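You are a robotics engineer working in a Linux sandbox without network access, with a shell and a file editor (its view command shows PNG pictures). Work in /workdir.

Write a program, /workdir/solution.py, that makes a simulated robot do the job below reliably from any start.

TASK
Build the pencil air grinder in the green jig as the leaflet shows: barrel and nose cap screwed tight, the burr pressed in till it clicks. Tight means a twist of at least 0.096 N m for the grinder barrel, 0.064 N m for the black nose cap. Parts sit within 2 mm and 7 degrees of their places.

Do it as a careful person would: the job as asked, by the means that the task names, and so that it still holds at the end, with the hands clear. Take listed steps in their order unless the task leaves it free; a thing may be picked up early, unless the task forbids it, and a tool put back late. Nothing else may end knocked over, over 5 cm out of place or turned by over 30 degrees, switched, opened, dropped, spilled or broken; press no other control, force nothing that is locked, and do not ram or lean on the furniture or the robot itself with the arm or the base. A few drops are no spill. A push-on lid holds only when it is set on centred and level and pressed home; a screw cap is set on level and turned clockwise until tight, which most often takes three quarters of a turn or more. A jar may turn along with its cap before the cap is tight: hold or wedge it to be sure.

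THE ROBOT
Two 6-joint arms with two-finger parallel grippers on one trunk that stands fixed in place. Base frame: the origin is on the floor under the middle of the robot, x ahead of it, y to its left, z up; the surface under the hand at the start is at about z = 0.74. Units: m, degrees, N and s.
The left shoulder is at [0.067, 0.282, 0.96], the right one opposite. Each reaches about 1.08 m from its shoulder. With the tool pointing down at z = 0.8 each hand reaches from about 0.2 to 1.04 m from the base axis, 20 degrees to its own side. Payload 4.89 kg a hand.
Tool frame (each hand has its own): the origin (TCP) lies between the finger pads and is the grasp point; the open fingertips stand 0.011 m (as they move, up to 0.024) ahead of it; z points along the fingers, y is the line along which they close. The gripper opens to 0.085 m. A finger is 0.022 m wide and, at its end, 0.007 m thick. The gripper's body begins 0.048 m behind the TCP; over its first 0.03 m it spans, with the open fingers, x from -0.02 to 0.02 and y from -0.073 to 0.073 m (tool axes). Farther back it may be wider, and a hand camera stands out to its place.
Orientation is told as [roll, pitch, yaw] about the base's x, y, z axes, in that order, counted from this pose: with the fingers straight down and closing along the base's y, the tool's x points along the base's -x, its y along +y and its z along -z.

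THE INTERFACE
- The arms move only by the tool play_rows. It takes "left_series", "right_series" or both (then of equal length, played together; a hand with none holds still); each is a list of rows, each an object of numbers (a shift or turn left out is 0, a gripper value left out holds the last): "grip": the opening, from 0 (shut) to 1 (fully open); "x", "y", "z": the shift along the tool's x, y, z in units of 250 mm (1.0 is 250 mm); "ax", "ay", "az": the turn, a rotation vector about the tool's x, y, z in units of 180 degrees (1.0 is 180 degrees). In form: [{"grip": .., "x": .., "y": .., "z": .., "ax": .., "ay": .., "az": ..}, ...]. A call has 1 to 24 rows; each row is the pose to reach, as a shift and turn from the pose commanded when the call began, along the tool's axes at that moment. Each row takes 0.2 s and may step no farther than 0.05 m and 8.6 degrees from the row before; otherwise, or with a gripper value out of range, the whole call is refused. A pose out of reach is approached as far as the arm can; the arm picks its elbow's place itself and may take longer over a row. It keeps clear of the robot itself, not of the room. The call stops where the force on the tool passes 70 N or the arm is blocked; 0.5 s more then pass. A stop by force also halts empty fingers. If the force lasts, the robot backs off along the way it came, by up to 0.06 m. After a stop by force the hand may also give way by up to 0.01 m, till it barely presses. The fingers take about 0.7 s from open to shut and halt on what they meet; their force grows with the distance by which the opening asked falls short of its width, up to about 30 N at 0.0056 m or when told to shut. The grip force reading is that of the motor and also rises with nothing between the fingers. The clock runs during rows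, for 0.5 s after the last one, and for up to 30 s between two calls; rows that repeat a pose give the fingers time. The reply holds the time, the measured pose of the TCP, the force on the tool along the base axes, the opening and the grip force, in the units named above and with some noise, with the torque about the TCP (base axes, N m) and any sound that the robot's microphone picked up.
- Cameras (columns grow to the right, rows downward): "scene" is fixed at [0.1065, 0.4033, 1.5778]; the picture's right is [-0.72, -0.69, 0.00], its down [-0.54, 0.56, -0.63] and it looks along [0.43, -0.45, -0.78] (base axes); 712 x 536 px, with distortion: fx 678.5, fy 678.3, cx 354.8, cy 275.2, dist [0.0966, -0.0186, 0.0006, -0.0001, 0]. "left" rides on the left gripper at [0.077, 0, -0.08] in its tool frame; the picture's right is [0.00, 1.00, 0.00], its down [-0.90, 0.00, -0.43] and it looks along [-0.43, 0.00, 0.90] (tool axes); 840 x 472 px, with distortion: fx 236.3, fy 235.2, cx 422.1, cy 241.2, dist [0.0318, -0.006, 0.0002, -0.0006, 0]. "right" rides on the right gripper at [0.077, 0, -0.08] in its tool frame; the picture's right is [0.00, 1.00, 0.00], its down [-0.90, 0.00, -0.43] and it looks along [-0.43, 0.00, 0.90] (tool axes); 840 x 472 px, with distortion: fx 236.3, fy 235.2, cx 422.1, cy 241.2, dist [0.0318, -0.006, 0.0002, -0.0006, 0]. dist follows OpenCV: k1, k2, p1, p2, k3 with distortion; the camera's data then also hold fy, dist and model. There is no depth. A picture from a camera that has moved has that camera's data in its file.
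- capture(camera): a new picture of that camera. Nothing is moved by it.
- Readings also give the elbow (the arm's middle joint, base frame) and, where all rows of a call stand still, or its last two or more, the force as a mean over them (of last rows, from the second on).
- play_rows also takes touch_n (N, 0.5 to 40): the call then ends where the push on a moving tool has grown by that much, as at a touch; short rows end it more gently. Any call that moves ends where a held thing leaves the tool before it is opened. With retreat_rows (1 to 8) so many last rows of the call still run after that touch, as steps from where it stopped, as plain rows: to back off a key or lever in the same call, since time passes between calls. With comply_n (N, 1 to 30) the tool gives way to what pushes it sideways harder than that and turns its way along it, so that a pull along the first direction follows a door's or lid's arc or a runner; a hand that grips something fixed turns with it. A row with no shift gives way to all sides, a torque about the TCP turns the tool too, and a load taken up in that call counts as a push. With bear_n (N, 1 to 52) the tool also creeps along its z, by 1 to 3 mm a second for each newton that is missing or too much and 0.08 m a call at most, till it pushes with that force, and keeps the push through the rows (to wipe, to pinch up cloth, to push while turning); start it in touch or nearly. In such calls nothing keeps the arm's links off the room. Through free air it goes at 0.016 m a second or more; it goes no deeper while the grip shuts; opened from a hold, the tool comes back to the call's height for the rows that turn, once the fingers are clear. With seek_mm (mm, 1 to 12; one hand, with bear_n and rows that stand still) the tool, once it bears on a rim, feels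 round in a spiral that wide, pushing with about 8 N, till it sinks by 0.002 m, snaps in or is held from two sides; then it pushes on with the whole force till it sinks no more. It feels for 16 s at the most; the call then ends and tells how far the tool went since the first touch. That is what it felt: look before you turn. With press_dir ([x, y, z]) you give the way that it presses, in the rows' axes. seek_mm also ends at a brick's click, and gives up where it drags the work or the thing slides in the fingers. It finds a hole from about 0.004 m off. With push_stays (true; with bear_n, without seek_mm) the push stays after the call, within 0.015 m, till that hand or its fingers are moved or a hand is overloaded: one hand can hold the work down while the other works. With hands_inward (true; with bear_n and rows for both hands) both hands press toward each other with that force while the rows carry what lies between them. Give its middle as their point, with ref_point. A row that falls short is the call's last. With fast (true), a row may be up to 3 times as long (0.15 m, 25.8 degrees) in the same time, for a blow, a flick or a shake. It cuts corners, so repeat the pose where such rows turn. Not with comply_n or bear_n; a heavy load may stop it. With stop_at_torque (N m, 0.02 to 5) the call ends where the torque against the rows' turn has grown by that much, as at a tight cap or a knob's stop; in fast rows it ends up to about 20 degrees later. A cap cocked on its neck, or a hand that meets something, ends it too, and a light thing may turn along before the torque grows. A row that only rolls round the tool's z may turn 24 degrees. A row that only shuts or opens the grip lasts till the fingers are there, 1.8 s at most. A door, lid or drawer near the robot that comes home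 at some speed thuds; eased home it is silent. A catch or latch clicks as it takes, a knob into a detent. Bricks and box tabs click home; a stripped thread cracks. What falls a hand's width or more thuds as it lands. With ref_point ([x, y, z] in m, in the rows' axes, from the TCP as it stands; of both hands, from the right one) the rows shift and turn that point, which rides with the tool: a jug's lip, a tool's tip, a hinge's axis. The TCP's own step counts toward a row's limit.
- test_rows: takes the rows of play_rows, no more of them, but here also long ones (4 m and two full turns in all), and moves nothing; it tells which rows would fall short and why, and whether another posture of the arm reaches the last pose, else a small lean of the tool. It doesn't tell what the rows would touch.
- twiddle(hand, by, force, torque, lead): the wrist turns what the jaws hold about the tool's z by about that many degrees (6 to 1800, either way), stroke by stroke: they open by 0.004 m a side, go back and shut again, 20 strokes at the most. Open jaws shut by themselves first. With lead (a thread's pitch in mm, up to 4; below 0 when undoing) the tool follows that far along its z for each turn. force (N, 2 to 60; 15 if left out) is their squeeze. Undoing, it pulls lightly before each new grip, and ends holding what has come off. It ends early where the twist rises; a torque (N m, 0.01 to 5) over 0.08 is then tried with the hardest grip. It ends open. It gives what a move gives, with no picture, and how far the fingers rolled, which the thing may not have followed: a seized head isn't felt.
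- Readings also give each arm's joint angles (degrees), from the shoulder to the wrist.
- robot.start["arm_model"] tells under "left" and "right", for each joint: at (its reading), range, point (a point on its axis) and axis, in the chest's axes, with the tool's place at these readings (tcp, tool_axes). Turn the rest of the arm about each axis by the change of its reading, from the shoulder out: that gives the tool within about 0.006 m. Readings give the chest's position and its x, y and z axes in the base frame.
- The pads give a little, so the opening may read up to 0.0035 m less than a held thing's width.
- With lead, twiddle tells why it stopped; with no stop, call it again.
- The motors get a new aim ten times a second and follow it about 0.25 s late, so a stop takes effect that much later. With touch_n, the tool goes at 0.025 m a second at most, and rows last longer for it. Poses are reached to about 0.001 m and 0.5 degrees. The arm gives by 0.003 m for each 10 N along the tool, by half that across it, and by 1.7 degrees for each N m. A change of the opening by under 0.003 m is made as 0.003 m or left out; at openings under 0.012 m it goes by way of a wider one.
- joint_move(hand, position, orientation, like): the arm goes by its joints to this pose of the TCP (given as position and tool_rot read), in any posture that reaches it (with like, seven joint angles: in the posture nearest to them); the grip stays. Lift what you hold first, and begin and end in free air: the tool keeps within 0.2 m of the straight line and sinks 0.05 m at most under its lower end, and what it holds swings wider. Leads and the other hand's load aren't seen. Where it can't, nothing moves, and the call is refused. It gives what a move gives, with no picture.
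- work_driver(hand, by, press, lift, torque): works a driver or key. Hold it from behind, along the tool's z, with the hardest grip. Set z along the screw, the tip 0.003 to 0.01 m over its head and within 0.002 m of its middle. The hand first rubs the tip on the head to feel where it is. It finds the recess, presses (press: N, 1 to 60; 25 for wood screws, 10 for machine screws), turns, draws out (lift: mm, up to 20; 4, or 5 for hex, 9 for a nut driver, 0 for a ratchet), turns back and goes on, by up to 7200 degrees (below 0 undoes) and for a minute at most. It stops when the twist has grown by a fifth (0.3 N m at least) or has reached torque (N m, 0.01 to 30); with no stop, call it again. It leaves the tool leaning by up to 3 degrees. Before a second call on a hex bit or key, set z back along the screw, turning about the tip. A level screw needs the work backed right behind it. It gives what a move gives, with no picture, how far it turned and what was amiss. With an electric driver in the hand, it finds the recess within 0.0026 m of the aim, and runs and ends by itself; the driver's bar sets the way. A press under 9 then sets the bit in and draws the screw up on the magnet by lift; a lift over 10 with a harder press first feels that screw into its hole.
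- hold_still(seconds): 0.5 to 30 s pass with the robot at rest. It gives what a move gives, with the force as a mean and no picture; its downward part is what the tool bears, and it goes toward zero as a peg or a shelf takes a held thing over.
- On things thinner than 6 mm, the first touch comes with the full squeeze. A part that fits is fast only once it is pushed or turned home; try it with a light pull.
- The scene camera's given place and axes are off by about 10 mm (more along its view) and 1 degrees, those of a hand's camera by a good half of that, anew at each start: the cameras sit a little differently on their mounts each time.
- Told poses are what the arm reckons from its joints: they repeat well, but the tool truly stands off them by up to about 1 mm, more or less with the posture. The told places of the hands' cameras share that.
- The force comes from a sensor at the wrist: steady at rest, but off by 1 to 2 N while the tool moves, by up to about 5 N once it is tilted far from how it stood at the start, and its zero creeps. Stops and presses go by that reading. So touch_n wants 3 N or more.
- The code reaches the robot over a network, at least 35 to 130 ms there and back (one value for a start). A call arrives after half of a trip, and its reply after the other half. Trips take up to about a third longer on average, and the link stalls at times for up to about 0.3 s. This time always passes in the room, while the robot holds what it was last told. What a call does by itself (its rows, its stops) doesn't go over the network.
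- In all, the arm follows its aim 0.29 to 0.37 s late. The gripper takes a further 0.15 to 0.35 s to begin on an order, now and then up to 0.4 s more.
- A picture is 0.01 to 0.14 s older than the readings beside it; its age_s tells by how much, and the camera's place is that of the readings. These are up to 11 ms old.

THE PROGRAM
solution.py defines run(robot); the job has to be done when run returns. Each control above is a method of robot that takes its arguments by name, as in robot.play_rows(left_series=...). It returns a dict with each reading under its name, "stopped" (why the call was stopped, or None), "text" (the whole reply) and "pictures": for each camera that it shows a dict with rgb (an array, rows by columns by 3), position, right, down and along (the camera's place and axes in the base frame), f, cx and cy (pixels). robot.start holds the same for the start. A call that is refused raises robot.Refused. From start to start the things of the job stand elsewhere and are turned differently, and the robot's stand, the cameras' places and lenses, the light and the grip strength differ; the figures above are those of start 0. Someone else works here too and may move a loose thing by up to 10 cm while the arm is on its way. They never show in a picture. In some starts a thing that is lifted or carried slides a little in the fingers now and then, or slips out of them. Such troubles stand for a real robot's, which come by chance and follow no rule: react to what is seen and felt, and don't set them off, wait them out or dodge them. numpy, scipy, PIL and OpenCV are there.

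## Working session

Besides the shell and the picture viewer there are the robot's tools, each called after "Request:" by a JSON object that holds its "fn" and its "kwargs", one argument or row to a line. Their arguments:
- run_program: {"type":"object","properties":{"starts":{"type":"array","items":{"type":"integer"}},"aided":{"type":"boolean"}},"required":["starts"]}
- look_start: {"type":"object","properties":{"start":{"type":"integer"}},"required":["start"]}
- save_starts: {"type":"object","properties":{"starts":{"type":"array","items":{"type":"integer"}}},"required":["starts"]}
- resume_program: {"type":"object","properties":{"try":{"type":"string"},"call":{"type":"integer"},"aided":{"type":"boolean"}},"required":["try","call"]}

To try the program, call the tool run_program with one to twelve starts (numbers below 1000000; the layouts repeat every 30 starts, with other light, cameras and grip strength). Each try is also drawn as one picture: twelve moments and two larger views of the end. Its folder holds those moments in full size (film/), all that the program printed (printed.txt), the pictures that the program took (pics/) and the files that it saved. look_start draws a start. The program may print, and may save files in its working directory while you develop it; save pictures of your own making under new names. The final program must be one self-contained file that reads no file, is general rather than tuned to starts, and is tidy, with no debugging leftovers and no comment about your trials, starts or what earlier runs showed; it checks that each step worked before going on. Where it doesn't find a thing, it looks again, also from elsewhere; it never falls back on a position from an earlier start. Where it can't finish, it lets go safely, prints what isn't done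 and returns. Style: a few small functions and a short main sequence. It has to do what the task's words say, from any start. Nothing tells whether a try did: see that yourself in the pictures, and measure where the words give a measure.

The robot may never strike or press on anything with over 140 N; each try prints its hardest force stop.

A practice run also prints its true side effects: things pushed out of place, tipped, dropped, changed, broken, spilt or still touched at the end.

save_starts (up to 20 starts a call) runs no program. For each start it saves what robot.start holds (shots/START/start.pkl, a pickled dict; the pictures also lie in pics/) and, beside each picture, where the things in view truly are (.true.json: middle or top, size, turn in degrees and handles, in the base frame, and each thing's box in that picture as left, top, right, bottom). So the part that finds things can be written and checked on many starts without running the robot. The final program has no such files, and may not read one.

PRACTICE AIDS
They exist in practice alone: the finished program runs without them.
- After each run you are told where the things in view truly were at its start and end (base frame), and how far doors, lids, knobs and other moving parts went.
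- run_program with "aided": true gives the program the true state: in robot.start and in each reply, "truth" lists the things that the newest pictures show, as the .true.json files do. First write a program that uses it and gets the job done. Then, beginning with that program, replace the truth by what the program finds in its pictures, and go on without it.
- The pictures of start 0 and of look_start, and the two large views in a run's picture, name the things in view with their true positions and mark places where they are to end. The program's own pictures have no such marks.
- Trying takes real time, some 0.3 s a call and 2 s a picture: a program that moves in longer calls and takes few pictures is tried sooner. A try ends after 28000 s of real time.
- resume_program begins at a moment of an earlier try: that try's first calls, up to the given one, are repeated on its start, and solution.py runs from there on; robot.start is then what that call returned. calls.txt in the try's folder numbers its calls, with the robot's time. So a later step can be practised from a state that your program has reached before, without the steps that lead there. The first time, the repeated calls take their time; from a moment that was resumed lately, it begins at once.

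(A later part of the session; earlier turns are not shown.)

```bash
cd /workdir && ls && wc -l src/* dev/* && cat build.sh && cat src/a_head.py src/b_geom.py src/c_parts.py
```

```text
__pycache__
build.sh
dev
pics
runs
shots
solution.py
src
start0
tab.py
   15 src/a_head.py
   82 src/b_geom.py
  108 src/c_parts.py
  147 src/d_view.py
  118 src/e_hand.py
   87 src/f_bench.py
  201 src/g_find.py
  226 src/h_handle.py
   32 dev/ba.py
   50 dev/base0.py
   25 dev/cal2.py
   14 dev/col.py
   13 dev/col2.py
   24 dev/dims.py
   18 dev/e1.py
   23 dev/e2.py
   21 dev/e3.py
   70 dev/e4.py
   16 dev/e5.py
   33 dev/e6.py
   45 dev/fitjig.py
   36 dev/fitjig2.py
   45 dev/log.py
   39 dev/off.py
    7 dev/t1.py
   12 dev/t2.py
    8 dev/t3.py
   14 dev/t4.py
   13 dev/t5.py
   15 dev/t6.py
   42 dev/vis0.py
 1599 total
cd /workdir && cat src/[a-z]_*.py $1 dev/log.py > solution.py && python -m py_compile solution.py
"""Builds the pencil air grinder in the green jig, part by part, as the leaflet shows.

Lengths are in mm and angles in degrees; poses are 4 x 4 matrices. A part's frame has its origin in
the middle of its foot and z up its axis. A hand's frame has its origin between the shut fingertips,
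z up the fingers and y along the line of closing.
"""
from dataclasses import dataclass
from functools import cached_property
from itertools import product

import cv2
import numpy as np
from scipy import ndimage
from scipy.spatial.transform import Rotation


# ---------------------------------------------------------------- geometry

inv, norm = np.linalg.inv, np.linalg.norm
UP = np.array([0.0, 0.0, 1.0])


def frame(place=(0, 0, 0), turn=(0, 0, 0)):
    pose = np.eye(4)
    pose[:3, :3] = Rotation.from_rotvec(np.array(turn, float), degrees=True).as_matrix()
    pose[:3, 3] = place
    return pose


def shift(x=0.0, y=0.0, z=0.0):
    return frame((x, y, z))


def yawed(angle):
    return frame(turn=(0, 0, angle))


def pitched(angle):
    return frame(turn=(0, angle, 0))


def apply(pose, points):
    return np.asarray(points) @ pose[:3, :3].T + pose[:3, 3]


def turn_of(pose):
    return Rotation.from_matrix(pose[:3, :3]).as_rotvec(degrees=True)


def yaw_of(pose):
    return np.degrees(np.arctan2(-pose[0, 1], pose[1, 1]))


def tilt_of(pose):
    return np.degrees(np.arccos(np.clip(pose[2, 2], -1, 1)))


def wrapped(angle, period=360):
    return (angle + period / 2) % period - period / 2


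def at_height(pose, z):
    return shift(z=z - pose[2, 3]) @ pose


def between(start, goal, step):
    """Poses on the straight way from start to goal, at most `step` and 8 degrees apart."""
    way, turn = goal[:3, 3] - start[:3, 3], turn_of(inv(start) @ goal)
    count = int(max(1, np.ceil(norm(way) / step), np.ceil(norm(turn) / 8)))
    return [frame(way * k) @ start @ frame(turn=turn * k) for k in np.linspace(0, 1, count + 1)[1:]]


def circle(radius, z, x=0.0, y=0.0):
    """Edge samples, each a point and its tangent, round a level circle."""
    angle = np.linspace(0, 2 * np.pi, int(12 + 3 * radius), endpoint=False)
    cos, sin = np.cos(angle), np.sin(angle)
    return np.c_[x + radius * cos, y + radius * sin, z + 0 * cos, -sin, cos, 0 * cos]


def line(start, end, spacing=2.0):
    way = np.subtract(end, start)
    count = max(2, int(norm(way) / spacing))
    along = np.linspace(0, 1, count + 2)[1:-1, None]
    return np.c_[start + along * way, np.tile(way / norm(way), (count, 1))]


def hexagon(half_width):
    angle = np.radians(np.arange(6) * 60)
    return np.c_[np.cos(angle), np.sin(angle)] * half_width / np.cos(np.pi / 6)


def rectangle(half_x, half_y):
    return np.array([(1, 1), (-1, 1), (-1, -1), (1, -1)]) * (half_x, half_y)


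def polygon(corners, z, spacing):
    return np.vstack([line((*a, z), (*b, z), spacing) for a, b in zip(corners, np.roll(corners, -1, 0))])

# ---------------------------------------------------------------- the things of the job

JIG_PLATE, SOCKET_FLOOR, JIG_TOP, BOARD_TOP = 8, 16, 30, 12    # heights over the table
JIG_SIZE, JIG_BOSS, BOARD_SIZE = (37.3, 54.5), 21, (55, 80)    # half widths
LABEL = polygon(rectangle(5.25, 26.15) - (28.7, 0), JIG_PLATE + 0.3, 1)


@dataclass(eq=False)
class Part:
    name: str
    colour: str
    sections: list       # cylinders from the foot up: (lower end, upper end, radius)
    bores: tuple         # radius of the hole at the foot and at the top
    hold: float          # height of the fingertips over the foot while it is held
    entry: float         # height of the foot over the socket's floor as it meets the work
    seat: float          # and when it is home
    post: tuple = None   # its board and the place of its foot on that
    twist: float = 0.0   # N m to screw it tight with
    rest: tuple = None   # where it is: x and y of its middle, height of its lowest point, yaw, tilt
    home: bool = False

    @property
    def length(self):
        return self.sections[-1][1]

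    @property
    def handle(self):
        """The section by which it is held."""
        return next(section for section in self.sections if section[1] > self.hold + 2)

    @cached_property
    def surface(self):
        return np.vstack([circle(radius, z)[:, :3] for low, high, radius in self.sections
                          for z in np.linspace(low, high, 2 + int(high - low) // 3)])

    def resting(self, x, y, level, yaw, tilt):
        pose = shift(x, y) @ yawed(yaw) @ pitched(tilt) @ shift(z=-self.length / 2)
        return shift(z=level - apply(pose, self.surface)[:, 2].min()) @ pose

    @property
    def pose(self):
        return self.resting(*self.rest)

    def outline(self, eye):
        """The edges that show from a place given in the part's frame."""
        chamfer = 0.6
        edges = [circle(bore, z) for bore, z, shows in
                 zip(self.bores, (chamfer, self.length - chamfer), (eye[2] < 0, eye[2] > self.length))
                 if bore and shows]
        sections = np.array(self.sections, float)
        sections[:, :2] = sections[:, :2].clip(chamfer, self.length - chamfer)
        bearing, distance = np.arctan2(eye[1], eye[0]), np.hypot(*eye[:2])
        for low, high, radius in sections:
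            edges += [circle(radius, low), circle(radius, high)]
            if distance > radius and (high - low) * distance > 2 * norm(eye):
                for angle in bearing + np.arccos(radius / distance) * np.array([-1, 1]):
                    x, y = radius * np.cos(angle), radius * np.sin(angle)
                    edges.append(line((x, y, low), (x, y, high), 1.5 * norm(eye) / distance))
        edges = np.vstack(edges)
        return edges[~hidden(edges[:, :3], eye, sections)]


def hidden(points, eye, sections):
    """Which points a stack of cylinders hides from the eye."""
    ray = eye - points
    nearest = -(points[:, :2] * ray[:, :2]).sum(1) / ((ray[:, :2] ** 2).sum(1) + 1e-9)
    covered = np.zeros(len(points), bool)
    for low, high, radius in sections:
        enter, leave = np.sort([(z - points[:, 2]) / (ray[:, 2] + 1e-9) for z in (low + 0.01, high - 0.01)], 0)
        closest = points[:, :2] + np.clip(nearest, np.maximum(enter, 0), leave)[:, None] * ray[:, :2]
        covered |= (leave > 0) & (norm(closest, axis=1) < radius - 0.01)
    return covered


def leaflet_parts():
    """The parts in the order of the leaflet."""
    return [
        Part("inlet stem", "grey", [(0, 25.5, 9.2), (25.5, 29, 10.5), (29, 64, 7.8)], (0, 4.5), 42, 14, 0),
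        Part("first seal", "green", [(0, 4, 10.3)], (8.1, 8.1), 0.6, 64, 29, ("left", (-30, 55, 21))),
        Part("throttle sleeve", "grey", [(0, 20, 10.8)], (8.1, 8.1), 4, 64, 33, ("left", (30, 0, 21))),
        Part("second seal", "green", [(0, 4, 10.3)], (8.1, 8.1), 0.6, 64, 53, ("left", (-30, -55, 21))),
        Part("red end plate", "red", [(0, 5, 4), (5, 14, 7.8)], (0, 2.7), 6, 64, 59),
        Part("rotor", "grey", [(0, 6, 2.3), (6, 33.5, 5.5), (33.5, 76, 3.5)], (0, 1.7), 48, 73, 67,
             ("left", (30, -55, 15))),
        Part("brass liner", "brass", [(0, 28, 7.8)], (5.8, 5.8), 8, 143, 73, ("left", (30, 55, 21))),
        Part("bearing", "grey", [(0, 8, 7.8)], (3.8, 3.8), 1.2, 143, 101, ("right", (-30, 55, 21))),
        Part("silencer", "grey", [(0, 14, 7.8)], (3.8, 3.8), 2, 143, 109, ("right", (30, 55, 21))),
        Part("barrel", "grey", [(0, 73, 10)], (8.1, 8.1), 48, 123, 57.5, ("right", (30, -55, 21)), 0.15),
        Part("nose cap", "grey", [(0, 6, 7.8), (6, 16, 10.3)], (3.8, 3.8), 7.5, 143, 125,
             ("right", (-30, -55, 21)), 0.1),
        Part("burr", "brass", [(0, 26, 1.5), (26, 37, 3.2), (37, 40, 1.5)], (0, 0), 25, 143, 133,
             ("right", (-30, 0, 12))),
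    ]


def jig_outline(eye):
    edges = np.vstack([polygon(rectangle(*JIG_SIZE), JIG_PLATE, 4), LABEL])
    edges = edges[~hidden(edges[:, :3], eye, [(JIG_PLATE, JIG_TOP, JIG_BOSS)])]
    return np.vstack([edges, polygon(hexagon(9), JIG_TOP - 1, 2)])


def slab(size, top):
    return np.mgrid[-size[0]:size[0], -size[1]:size[1], top:top + 1].reshape(3, -1).T


def board_outline(eye):
    return polygon(rectangle(*BOARD_SIZE), BOARD_TOP, 4)
```

```bash
cd /workdir && cat src/d_view.py src/e_hand.py
```

```text
# ---------------------------------------------------------------- pictures

CAMERA = shift(-77, 0, 104.4) @ pitched(154.5) @ yawed(90)    # in the hand's frame, as built
COLOURS = {    # ranges of log(red / green) and log(green / blue)
    "grey": ((-0.26, -0.09), (-0.5, 0.08)),
    "teal": ((-1, -0.26), (-0.2, 0.1)),
    "brown": ((-0.09, 0.3), (-0.3, 3)),
    "brass": ((-0.1, 0.5), (0.38, 3)),
    "green": ((-3, -0.2), (0.12, 3)),
    "red": ((0.3, 3), (-1, 0.25)),
}


class View:
    """A hand camera's picture, its colours taken relative to the table's."""

    def __init__(self, picture, hand_pose, mount):
        self.hand_pose, self.mount = hand_pose, mount
        self.focal = np.array([picture["f"], picture.get("fy", picture["f"])])
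        self.centre = np.array([picture["cx"], picture["cy"]]) - 0.5
        self.lens = np.array(picture.get("dist", np.zeros(5)), float)
        rgb = cv2.GaussianBlur(np.asarray(picture["rgb"], np.float32), (0, 0), 0.6) + 4
        some = rgb[::4, ::4].reshape(-1, 3)
        some = some[some[:, 1] > 0.5 * np.median(some[:, 1])]
        redness = np.log(some[:, 0] / some[:, 1])
        brown = some[redness > np.percentile(redness, 75) - 0.08]
        self.rgb = rgb / (np.median(brown / brown[:, 1:2], 0) * np.median(brown[:, 1]))
        red, green, blue = np.moveaxis(self.rgb, 2, 0)
        self.channels = [self.rgb.mean(2), 2.5 * (red - green), 2 * (green - blue)]
        self.hues = np.log(red / green), np.log(green / blue)

    @property
    def pose(self):
        return self.hand_pose @ self.mount

    @property
    def fingers(self):
        """The part of the picture that lies beyond the fingertips."""
        return np.indices(self.rgb.shape[:2])[0] > self.project(apply(self.hand_pose, (-12, 0, 5)))[1]

    def mask(self, colour):
        return np.all([(low < hue) & (hue < high) for hue, (low, high) in zip(self.hues, COLOURS[colour])], 0)

    def eye(self, pose):
        return (inv(pose) @ self.pose)[:3, 3]

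    def project(self, points):
        local = apply(inv(self.pose), points)
        x, y = np.moveaxis(local[..., :2] / np.maximum(local[..., 2:], 1e-3), -1, 0)
        k1, k2, p1, p2, k3 = self.lens
        r2 = np.minimum(x * x + y * y, 5)
        gain = 1 + r2 * (k1 + r2 * (k2 + r2 * k3)) + 2 * np.clip(p1 * y + p2 * x, -0.1, 0.1)
        return np.stack([x * gain + p2 * r2, y * gain + p1 * r2], -1) * self.focal + self.centre

    @staticmethod
    def sample(image, pixels):
        return ndimage.map_coordinates(image, [pixels[..., 1], pixels[..., 0]], order=1, output=float)

    def edge_maps(self):
        """How clear an edge there is at each pixel, for each of eight directions."""
        across, down = (np.array([cv2.Sobel(c, -1, *way) / 8 for c in self.channels]) for way in ((1, 0), (0, 1)))
        slope = np.array([norm(np.cos(a) * down - np.sin(a) * across, axis=0) for a in np.arange(8) * np.pi / 8])
        slope *= (slope / (slope.max(0) + 1e-6)) ** 4 / (self.channels[0] + 0.2)
        return np.clip((slope - 0.015) / 0.06, 0, 1)

    def trace(self, pose, edges):
        """Where edge samples fall in the picture, and their directions there."""
        pixels = self.project(apply(pose, edges[:, :3]))
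        along = self.project(apply(pose, edges[:, :3] + 0.1 * edges[:, 3:])) - pixels
        return pixels, along / (norm(along, axis=1, keepdims=True) + 1e-12)

    def find_edges(self, pose, edges, reach):
        """For each edge sample, the best edge within `reach` pixels: its place, normal and weight."""
        pixels, along = self.trace(pose, edges)
        normal = along[:, ::-1] * (-1, 1)
        offsets = np.arange(-reach - 1.5, reach + 1.6, 0.25)
        across = pixels[:, None] + normal[:, None] * offsets[:, None]
        profile = np.array([self.sample(c, across + 0.6 * along[:, None]) + self.sample(c, across - 0.6 * along[:, None])
                            for c in self.channels])
        slope = norm(ndimage.gaussian_filter1d(profile, 2, axis=2, order=1, mode="nearest"), axis=0)
        slope *= 4 / (profile[0].mean(1, keepdims=True) + 0.4)
        before, here, after = slope[:, 4:-6], slope[:, 5:-5], slope[:, 6:-4]
        merit = here * (here >= before) * (here > after) * np.exp(-0.7 * (offsets[5:-5] / reach) ** 2)
        best = np.arange(len(edges)), merit.argmax(1)
        fine = (before[best] - after[best]) / (2 * (before[best] - 2 * here[best] + after[best]) - 1e-9)
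        found = pixels + normal * (offsets[5:-5][best[1]] + 0.25 * fine.clip(-1, 1))[:, None]
        inside = ((pixels > reach + 3) & (pixels < np.array(self.rgb.shape[1::-1]) - reach - 4)).all(1)
        return found, normal, np.clip((merit[best] - 0.02) / 0.06, 0, 1) * inside


def fit(views, outline, place, spread, reaches=(4, 3, 2, 1.5, 1.5), poses=None):
    """Fits an outline to the views' edges, first looked for at the given poses. place(values, view)
    gives its pose; the values are expected within `spread` of zero. Returns them and the share of
    the outline that was met."""
    spread = np.array(spread, float)
    values = np.zeros(len(spread))
    for reach in reaches:
        matches = []
        for view, pose in zip(views, poses or [place(values, view) for view in views]):
            edges = outline(view.eye(pose))
            matches.append((view, edges[:, :3], *view.find_edges(pose, edges, reach)))
        strength, poses = np.concatenate([match[4] for match in matches]), None

        def misses(trial):
            return np.concatenate([((view.project(apply(place(trial, view), points)) - found) * normal).sum(1)
                                   for view, points, found, normal, _ in matches])

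        miss = misses(values)
        slopes = np.array([misses(values + 1e-3 * step) - miss for step in np.diag(spread)]).T / 1e-3
        for _ in range(8):
            scale = max(0.35, reach / 4, np.median(abs(miss)))
            weighted = slopes.T * strength / (scale ** 2 + miss ** 2) / 4
            change = -np.linalg.solve(weighted @ slopes + np.eye(len(spread)), weighted @ miss + values / spread)
            values, miss = values + change * spread, miss + slopes @ change
    return values, float(np.mean(strength * (abs(miss) < 0.7)))


def refine(views, part, rest):
    """Fits a part near the given way of resting; returns the fitted one and its quality."""
    loose = 8 if rest[4] % 180 else 1e-6
    values, quality = fit(views, part.outline, lambda values, _: part.resting(*rest + values), [3, 3, 1e-6, loose, loose])
    return rest + values.round(3), quality


def recognise(views, part, x, y, level):
    """Tries all ways in which a part can rest near a spot; returns the best one and its quality."""
    view = views[0]
    maps = view.edge_maps() * (0.5 + 0.5 * ndimage.binary_dilation(view.mask(part.colour), iterations=3))
    middle = np.array([x, y, level + part.length / 4])
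    shifts = np.mgrid[-22:23, -22:23, 0:1].reshape(3, -1).T
    moves = (view.project(middle + shifts) - view.project(middle)).round().astype(int) @ (1, maps.shape[2])
    results = []
    for tilt in (0, 25, 52, 67, 78, 86, 94, 105, 130, 155, 180):
        guesses = []
        for yaw in np.arange(0, 360, min(200 / part.length, 15) if tilt % 180 else 360):
            pose = part.resting(x, y, level, yaw, tilt)
            pixels, along = view.trace(pose, part.outline(view.eye(pose)))
            direction = np.round(np.arctan2(along[:, 1], along[:, 0]) * 8 / np.pi).astype(int) % 8
            index = np.ravel_multi_index((direction, *pixels.round().astype(int).T[::-1]), maps.shape, "clip")
            merit = maps.take(index + moves[:, None], mode="clip").mean(1)
            guesses.append((merit.max(), *(middle + shifts[merit.argmax()])[:2], level, yaw, tilt))
        rest, quality = refine(views, part, np.array(max(guesses)[1:]))
        results.append((quality - 0.1 * (tilt % 180 and abs(rest[4] - 90) > 8), quality, *rest))
    dbg('recognise', np.array(sorted(results)[::-1][:3]).round(2).tolist())
    return np.array(max(results)[2:]), max(results)[1]


# ---------------------------------------------------------------- the hands

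TOOL = shift(z=24) @ pitched(180)    # the robot's tool frame in the hand's frame
WRIST, WRIST_LINK, ARM_OFFSET, ARM_LENGTH = 266, 100, 134, 800


class Trouble(Exception):
    """Something that keeps the job from being finished."""


class Dropped(Trouble):
    """The part has left the fingers."""


class Hand:
    def __init__(self, robot, name):
        self.robot, self.name, self.side = robot, name, 1 if name == "left" else -1
        self.origin, self.mount = np.array([620.0, 0, 740]), CAMERA    # both are measured at the jig
        self.load = self.held = None    # the part in the fingers and its pose there
        self.read(robot.start)
        self.lose_aim()

    def read(self, reply):
        self.reply = reply
        turn = Rotation.from_euler("xyz", reply[self.name + "_tool_rot"], degrees=True).as_rotvec(degrees=True)
        place = 1000 * np.array(reply[self.name + "_position"]) - self.origin
        self.pose = frame(place, turn) @ shift(z=-TOOL[2, 3])
        self.width = 1000 * reply[self.name + "_grip_width"]
        self.joints = reply[self.name + "_joint angles"]

    def move_origin(self, way):
        self.origin = self.origin + way
        self.pose, self.aim = inv(frame(way)) @ self.pose, inv(frame(way)) @ self.aim

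    def lose_aim(self):
        """Rows count from the commanded pose. Where that is not known, the readings must tell it."""
        self.aim, self.readings = self.pose, 1

    def posture(self, pose):
        """For a pose of the hand: the arm's heading, the places of its wrist joints, and whether it reaches."""
        base = 1000 * np.add(self.reply["chest position"], self.robot.start["arm_model"][self.name]["point"][0])
        wrist = apply(pose, WRIST * UP)
        x, y, _ = wrist + self.origin - base
        heading = np.degrees(np.arctan2(y, x) + self.side * np.arcsin(min(ARM_OFFSET / np.hypot(x, y), 1)))
        across = yawed(heading)[:3, 1]
        outward = np.cross(across, pose[:3, 2])
        outward /= norm(outward)
        joint = wrist - WRIST_LINK * outward
        forearm = joint + self.side * ARM_OFFSET * across
        reaches = 250 < norm(forearm + self.origin - base) < ARM_LENGTH and outward @ pose[:3, 0] > -0.97
        return heading, np.array([wrist, joint, forearm]), reaches

    def shape(self, pose, opening):
        """Points on the fingers, the gripper, the camera and the wrist, the upper ones with room to spare."""
        gap = opening / 2
        profile = np.array([(11, gap, 0), (11, gap + 7.5, 0), (11, gap + 9, 18), (12, gap + 16, 23),
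                            (16, gap + 33, 45), (23, 72, 80)])
        finger = np.linspace(profile[:-1], profile[1:], 6).reshape(-1, 3)
        fingers = [finger * (x, y, 1) for x in np.linspace(-1, 1, 9) for y in (-1, 1)]
        body = [circle(radius, z)[::2, :3] for radius, z in [(12, 72), (24, 82), (34, 105), (46, 112), (57, 118), (57, 170)]]
        camera = apply(CAMERA, np.mgrid[-24:25:8, -24:25:8, -30:11:10].reshape(3, -1).T)
        joints = [circle(radius, z)[::3, :3] + joint for joint in self.posture(pose)[1]
                  for radius, z in [(15, -70), (35, -65), (55, -45), (70, 0)]]
        return np.vstack([apply(pose, np.vstack(fingers + body + [camera]))] + joints)

    def rows(self, poses, opening=None):
        grip = {} if opening is None else {"grip": float(np.clip(opening / 85, 0, 1))}
        steps = [inv(self.aim @ TOOL) @ pose @ TOOL for pose in poses]
        values = [np.r_[step[:3, 3] / 250, turn_of(step) / 180].tolist() for step in steps]
        return {self.name + "_series": [dict(zip(("x", "y", "z", "ax", "ay", "az"), row), **grip) for row in values]}

    def play(self, poses, opening=None, **options):
        """Goes through the poses; False if the robot stopped on the way."""
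        for first in range(0, len(poses), 24):
            chunk = poses[first:first + 24]
            self.read(self.robot.play_rows(**self.rows(chunk, opening), **options))
            self.aim = chunk[-1]
            if self.load and (self.width < 2 or "left the tool" in self.reply["text"]):
                self.lose_aim()
                raise Dropped(f"the {self.load.name} slipped out")
            if self.reply["stopped"] or "out of reach" in self.reply["text"]:
                return False
        return True

    def move(self, *goals, step=40, opening=None):
        """Goes through free air."""
        poses = [self.aim]
        for goal in goals:
            poses += between(poses[-1], goal, step)
        if not self.play(poses[1:] + poses[-1:], opening):
            self.lose_aim()
            raise Trouble(f"the {self.name} arm was held up: {self.reply['stopped'] or 'out of reach'}")
        self.readings = min(self.readings + 1, 10)
        error = inv(self.aim) @ self.pose
        self.aim = self.aim @ frame(error[:3, 3] / self.readings, turn_of(error) / self.readings)

    def lower(self, z, step=1.0, force=4):
        """Goes straight down to a height; False if it touched something before."""
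        if self.play(between(self.aim, at_height(self.aim, z), step), touch_n=force):
            return True
        self.aim = at_height(self.aim, self.pose[2, 3])
        return False

    def lift(self, rise):
        self.play(between(self.aim, shift(z=rise) @ self.aim, 6))

    def grip(self, opening):
        self.load = None
        self.play([self.aim], opening)

    def look(self):
        picture = self.robot.capture(camera=self.name)["pictures"][self.name]
        axes = Rotation.from_matrix(np.array([picture[key] for key in ("right", "down", "along")]).T)
        pose = frame(turn=axes.as_rotvec(degrees=True)) @ inv(CAMERA)
        pose[:3, 3] = self.pose[:3, 3]
        return View(picture, pose, self.mount)
```

```bash
cd /workdir && cat src/f_bench.py src/g_find.py
```

```text
# ---------------------------------------------------------------- the bench

CELL, CORNER = 2, np.array([-450, -600])
GRID = np.moveaxis(np.mgrid[CORNER[0]:-CORNER[0]:CELL, CORNER[1]:-CORNER[1]:CELL, 0:1][..., 0], 0, -1)
YAWS = sorted(range(-150, 151, 15), key=abs)
TALLEST = 95    # no loose thing stands higher than this


def cells(points):
    return tuple(((points[..., :2] - CORNER) / CELL).round().astype(int).clip(0, np.array(GRID.shape[:2]) - 1).T)


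def clearance(points, heights):
    return (points[:, 2] - heights[cells(points)]).min()


class Bench:
    """The table and what is on it, counted from the foot of the jig, and the hand that is at work."""

    def __init__(self, robot):
        self.hands = [Hand(robot, "right"), Hand(robot, "left")]
        self.hand, self.parts = self.hands[0], leaflet_parts()
        self.jig, self.boards = frame(), []
        self.backdrop = np.full(GRID.shape[:2], 270.0)    # the leaflet may be anywhere until it is seen

    def heights(self, without=()):
        """A map of how high things stand."""
        points = [apply(self.jig, np.vstack([slab(JIG_SIZE, JIG_PLATE), slab((JIG_BOSS, 18), JIG_TOP)]))]
        posts = [circle(r, 24, x, y)[:, :3] for r in (4, 10) for x in (-30, 30) for y in (-55, 0, 55)]
        points += [apply(board, np.vstack([slab(BOARD_SIZE, BOARD_TOP), *posts])) for board in self.boards]
        points += [apply(part.pose, part.surface) for part in self.parts if part.rest is not None and part not in without]
        points, heights = np.vstack(points), self.backdrop.copy()
        np.maximum.at(heights, cells(points), points[:, 2])
        return ndimage.maximum_filter(heights, 3)

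    def park(self, hand):
        parking = shift(z=300) @ frame((450, 400 * hand.side, 0) - hand.origin * (1, 1, 0))
        self.travel(parking, 40, hand)

    def use(self, hand):
        if hand is not self.hand:
            self.park(self.hand)
            self.hand = hand
        return hand

    def hand_for(self, place):
        """Keeps the hand at work unless the place lies well over on the other one's side."""
        if self.hand.side * (place[1] + self.hand.origin[1]) < -90:
            self.use(next(hand for hand in self.hands if hand is not self.hand))
        return self.hand

    def route(self, hand, goal):
        """The way up and over everything to the goal, or to as near above it as is safe."""
        ends = hand.aim, goal
        headings = np.array([hand.posture(pose)[0] for pose in ends])
        yaw = np.mean(headings + wrapped([yaw_of(pose) for pose in ends] - headings))
        stops = [at_height(pose, 0) for pose in (hand.aim, frame(sum(ends)[:3, 3] / 2) @ yawed(yaw), goal)]
        heights = np.maximum(self.heights([hand.load]), TALLEST)
        load = apply(hand.held, hand.load.surface) if hand.load else np.zeros((1, 3))
        poses = [stops[0]] + between(*stops[:2], 20) + between(*stops[1:], 20)
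        needs = np.array([12 - clearance(np.vstack([hand.shape(pose, 40), apply(pose, load)]), heights) for pose in poses])
        needs = ndimage.maximum_filter(needs, 5)
        needs[[0, -1]] = np.maximum(needs[[0, -1]], [pose[2, 3] for pose in ends])
        needs = np.maximum(needs, np.linspace(needs[0], needs[-1], len(needs)))
        return [at_height(pose, z) for pose, z in zip(poses, needs)]

    def travel(self, goal, opening=None, hand=None):
        hand = hand or self.hand
        way = self.route(hand, goal)
        hand.move(*way, opening=opening)

    def view_pose(self, place, height=0):
        """A pose in reach from which the camera looks straight down on a place."""
        for yaw in YAWS:
            pose = shift(*place[:2], height) @ yawed(yaw) @ shift(*-self.hand.mount[:2, 3])
            if all(self.hand.posture(stop)[2] for stop in self.route(self.hand, pose)[2:]):
                return pose
        return None

    def look_down(self, place, height=0, opening=None):
        pose = self.view_pose(place, height)
        if pose is None:
            raise Trouble("a place to look at is out of reach")
        self.travel(pose, opening)
        return self.hand.look()


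# ---------------------------------------------------------------- finding things

def ground_plan(view, mask, z=0):
    return view.sample(mask, view.project(GRID + z * UP))


def find_plate(plan, size, bonus=0):
    """The merit and the pose of the rectangle that best fits a patch of a ground plan."""
    x, y = np.mgrid[-60:61, -60:61] * CELL
    best = -np.inf, None
    for yaw in range(-88, 89, 4):
        cos, sin = yawed(yaw)[:2, 0]
        outside = np.maximum(abs(cos * x + sin * y) - size[0], abs(cos * y - sin * x) - size[1])
        face, rim = outside < 0, (outside > 2) & (outside < 14)
        merit = cv2.filter2D(plan, -1, face / face.sum() - rim / rim.sum()) + bonus
        if merit.max() > best[0]:
            best = merit.max(), frame(GRID.reshape(-1, 3)[merit.argmax()]) @ yawed(yaw)
    return best


def spot_jig(view):
    paper = ndimage.uniform_filter(ground_plan(view, view.mask("grey")), 160 // CELL)
    return find_plate(ground_plan(view, view.mask("teal"), JIG_PLATE), JIG_SIZE, -paper)


def find_jig(bench):
    """Finds the jig roughly, and the leaflet that leans behind it."""
    for place in (-20, 0), (40, -120), (-150, 100), (-150, -150):
        merit, jig = spot_jig(bench.look_down(place, opening=85))
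        if merit > 0.5:
            break
    else:
        raise Trouble("the green jig is not to be seen")
    for hand in bench.hands:
        hand.move_origin(jig[:3, 3])
    bench.jig = yawed(yaw_of(jig))
    map_backdrop(bench, bench.look_down((-50, 0)))


def map_backdrop(bench, view):
    """Takes every wide pale thing beyond the jig for a slope as steep as the leaflet."""
    pale = ground_plan(view, ~view.mask("brown")) * (GRID[..., 0] > 50) > 0.5
    sheet = ndimage.grey_opening(ndimage.grey_closing(pale, 7), 50 // CELL)
    sheet = ndimage.binary_dilation(sheet, iterations=12, mask=pale)
    bench.backdrop = np.minimum(1.5 * CELL * np.maximum.accumulate(sheet).cumsum(0), 270)


def calibrate(bench, hand):
    """Measures the camera's mount and moves the hand's origin to the middle of the jig."""
    views = []
    for yaw, x, z in (0, 60, 150), (80, 77, 105), (80, 0, 87), (0, 0, 87), (-80, 0, 87), (-80, 77, 105):
        pose = yawed(yaw) @ shift(x, 0, z)
        if not views:
            bench.travel(pose, 85)
        hand.move(pose)
        views.append(hand.look())

    def place(values, view):
        view.mount = CAMERA @ frame(values[:3], values[3:6])
        return shift(*values[6:8]) @ bench.jig @ yawed(values[8])

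    values, quality = fit(views, jig_outline, place, [8] * 3 + [0.7] * 3 + [10, 10, 4],
                          (7, 6, 4, 3, 2, 1.5, 1.5), [spot_jig(view)[1] for view in views])
    dbg('calib', hand.name, values, quality)
    if quality < 0.6:
        raise Trouble(f"the {hand.name} camera's pictures of the jig do not agree")
    hand.move_origin((*values[6:8], 0))
    hand.mount, bench.jig = CAMERA @ frame(values[:3], values[3:6]), bench.jig @ yawed(values[8])


def feel_jig(bench, hand):
    """Sets the hand's zero of height by touching the top of the jig."""
    heights = bench.heights()
    poses = [shift(z=JIG_TOP + 1) @ yawed(yaw) for yaw in YAWS[:13]]
    pose = max(poses, key=lambda pose: clearance(hand.shape(pose, 30), heights))
    bench.travel(pose, 20)
    hand.move(shift(z=9) @ pose)
    if hand.lower(JIG_TOP - 10, 0.7, 3):
        raise Trouble("the jig is not where it was seen")
    rise = hand.pose[2, 3] - JIG_TOP
    dbg('rise', rise)
    hand.move_origin(rise * UP)
    hand.mount = shift(z=rise) @ hand.mount


def find_boards(bench):
    """Finds both parts boards, and with them the parts that still stand on their posts."""
    for place in (-90, 0), (-160, 0), (-90, 120 * bench.hand.side), (-200, -80 * bench.hand.side):
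        view = bench.look_down(place, 300, 85)
        wood = np.clip(7 * view.hues[1] + np.log(view.channels[0]), 0, 1) * view.mask("brown")    # yellower, lighter
        plan, boards = ground_plan(view, wood, BOARD_TOP), []
        for _ in range(2):
            merit, pose = find_plate(plan, BOARD_SIZE)
            plan[cells(apply(pose, slab(BOARD_SIZE, 0)))] = 0
            (x, y, yaw), quality = fit([view], board_outline, lambda v, _: pose @ shift(*v[:2]) @ yawed(v[2]), [4, 4, 3])
            dbg('board', merit, quality, (pose @ shift(x, y))[:3, 3] + bench.hand.origin, yaw_of(pose) + yaw)
            if merit > 0.45 and quality > 0.3:
                boards.append(pose @ shift(x, y) @ yawed(yaw))
        if len(boards) == 2:
            break
    else:
        raise Trouble("a parts board is not to be seen")
    bench.boards = sorted(boards, key=lambda board: board[1, 3])
    for part in bench.parts:
        if part.post:
            part.rest = np.r_[apply(bench.boards[part.post[0] == "left"], part.post[1]), 0, 0]


def strays(bench, view, part):
    """Places where something of the part's colour shows that no known thing accounts for, best first."""
    known = np.zeros(view.rgb.shape[:2], np.uint8)
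    shapes = [apply(other.pose, other.surface) for other in bench.parts if other is not part and other.rest is not None]
    shapes.append(apply(bench.jig, LABEL[:, :3]))
    for pixels in map(view.project, shapes):
        if abs(pixels).max() < 2000:
            cv2.fillConvexPoly(known, cv2.convexHull(pixels.round().astype(np.int32)), 1)
    unknown = ~ndimage.binary_dilation(known, iterations=3)
    foreign = ground_plan(view, ~view.mask("brown") & unknown) * (norm(GRID, axis=2) > 70)
    on_table = (ndimage.gaussian_filter(foreign, 25 / CELL) < 0.4) & (bench.backdrop == 0)
    merit = ndimage.gaussian_filter(ground_plan(view, view.mask(part.colour) & unknown & ~view.fingers, 10) * on_table, 8 / CELL)
    peaks = (merit == ndimage.maximum_filter(merit, 50 // CELL)) & (merit > (0.25 if part.colour == "grey" else 0.06)) & (norm(GRID - view.pose[:3, 3] * (1, 1, 0), axis=2) < 300)
    dbg('strays', np.c_[GRID[peaks][:, :2], merit[peaks]].round(2).tolist())
    return GRID[peaks][np.argsort(-merit[peaks])]


def examine(bench, part, place):
    """Looks closely at a place, from above and from the side; True if the part is there."""
    hand = bench.hand_for(place)
    if bench.view_pose(place) is None:
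        return False
    views = [bench.look_down(place, opening=50)]
    near = [spot for spot in strays(bench, views[0], part) if norm(spot - place) < 50]
    if not near:
        return False
    bench.travel(frame(near[0]) @ yawed(yaw_of(hand.aim)))
    views.append(hand.look())
    level = ndimage.minimum_filter(bench.heights(bench.parts), 5)[cells(near[0])]
    rest, quality = recognise(views, part, *near[0][:2], level)
    if quality > 0.45:
        part.rest, part.post = rest, None
    return quality > 0.45


def search(bench, part, last_seen=(0, 0)):
    """Looks for a part all over the table, beginning where it was last seen."""
    stations = [(x, y) for x in (-230, -100, 30) for y in (-260, -80, 80, 260)]
    stations.sort(key=lambda station: norm(np.subtract(station, last_seen)))
    part.rest, examined = None, []
    for station in [np.subtract(last_seen, (30, 0))] + stations:
        bench.hand_for(station)
        if bench.view_pose(station, 170) is None:
            continue
        view = bench.look_down(station, 170, 85)
        for place in strays(bench, view, part)[:4]:
            if sum(norm(place - other) < 20 for other in examined) < 2:
                examined.append(place)
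                if examine(bench, part, place):
                    return
    raise Trouble(f"the {part.name} is not to be found")


def confirm(bench, part):
    """Looks down on a part; returns the view if it still rests where it was."""
    bench.hand_for(part.rest)
    view = bench.look_down(part.rest, opening=2 * part.handle[2] + 14)
    rest, quality = refine([view], part, part.rest)
    dbg('confirm', rest - part.rest, quality)
    if quality < 0.4:
        return None
    part.rest[:2] = rest[:2]
    return view


def locate(bench, part):
    """Makes sure of where a part is, since it or its board may have been moved; returns a view of it."""
    for _ in range(3):
        view = confirm(bench, part)
        if not view and part.post:
            find_boards(bench)
            view = confirm(bench, part)
        if view:
            return view
        search(bench, part, part.rest[:2])
    raise Trouble(f"the {part.name} cannot be made out")


def survey(bench):
    for hand in bench.hands:
        bench.park(hand)
    find_jig(bench)
    for hand in bench.hands:
        calibrate(bench, bench.use(hand))
    map_backdrop(bench, bench.look_down((-30, 0), 250))
    find_boards(bench)
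    for part in bench.parts:
        if not part.post:
            search(bench, part)
    for hand in sorted(bench.hands, key=lambda hand: hand is not bench.hand):
        feel_jig(bench, bench.use(hand))
```

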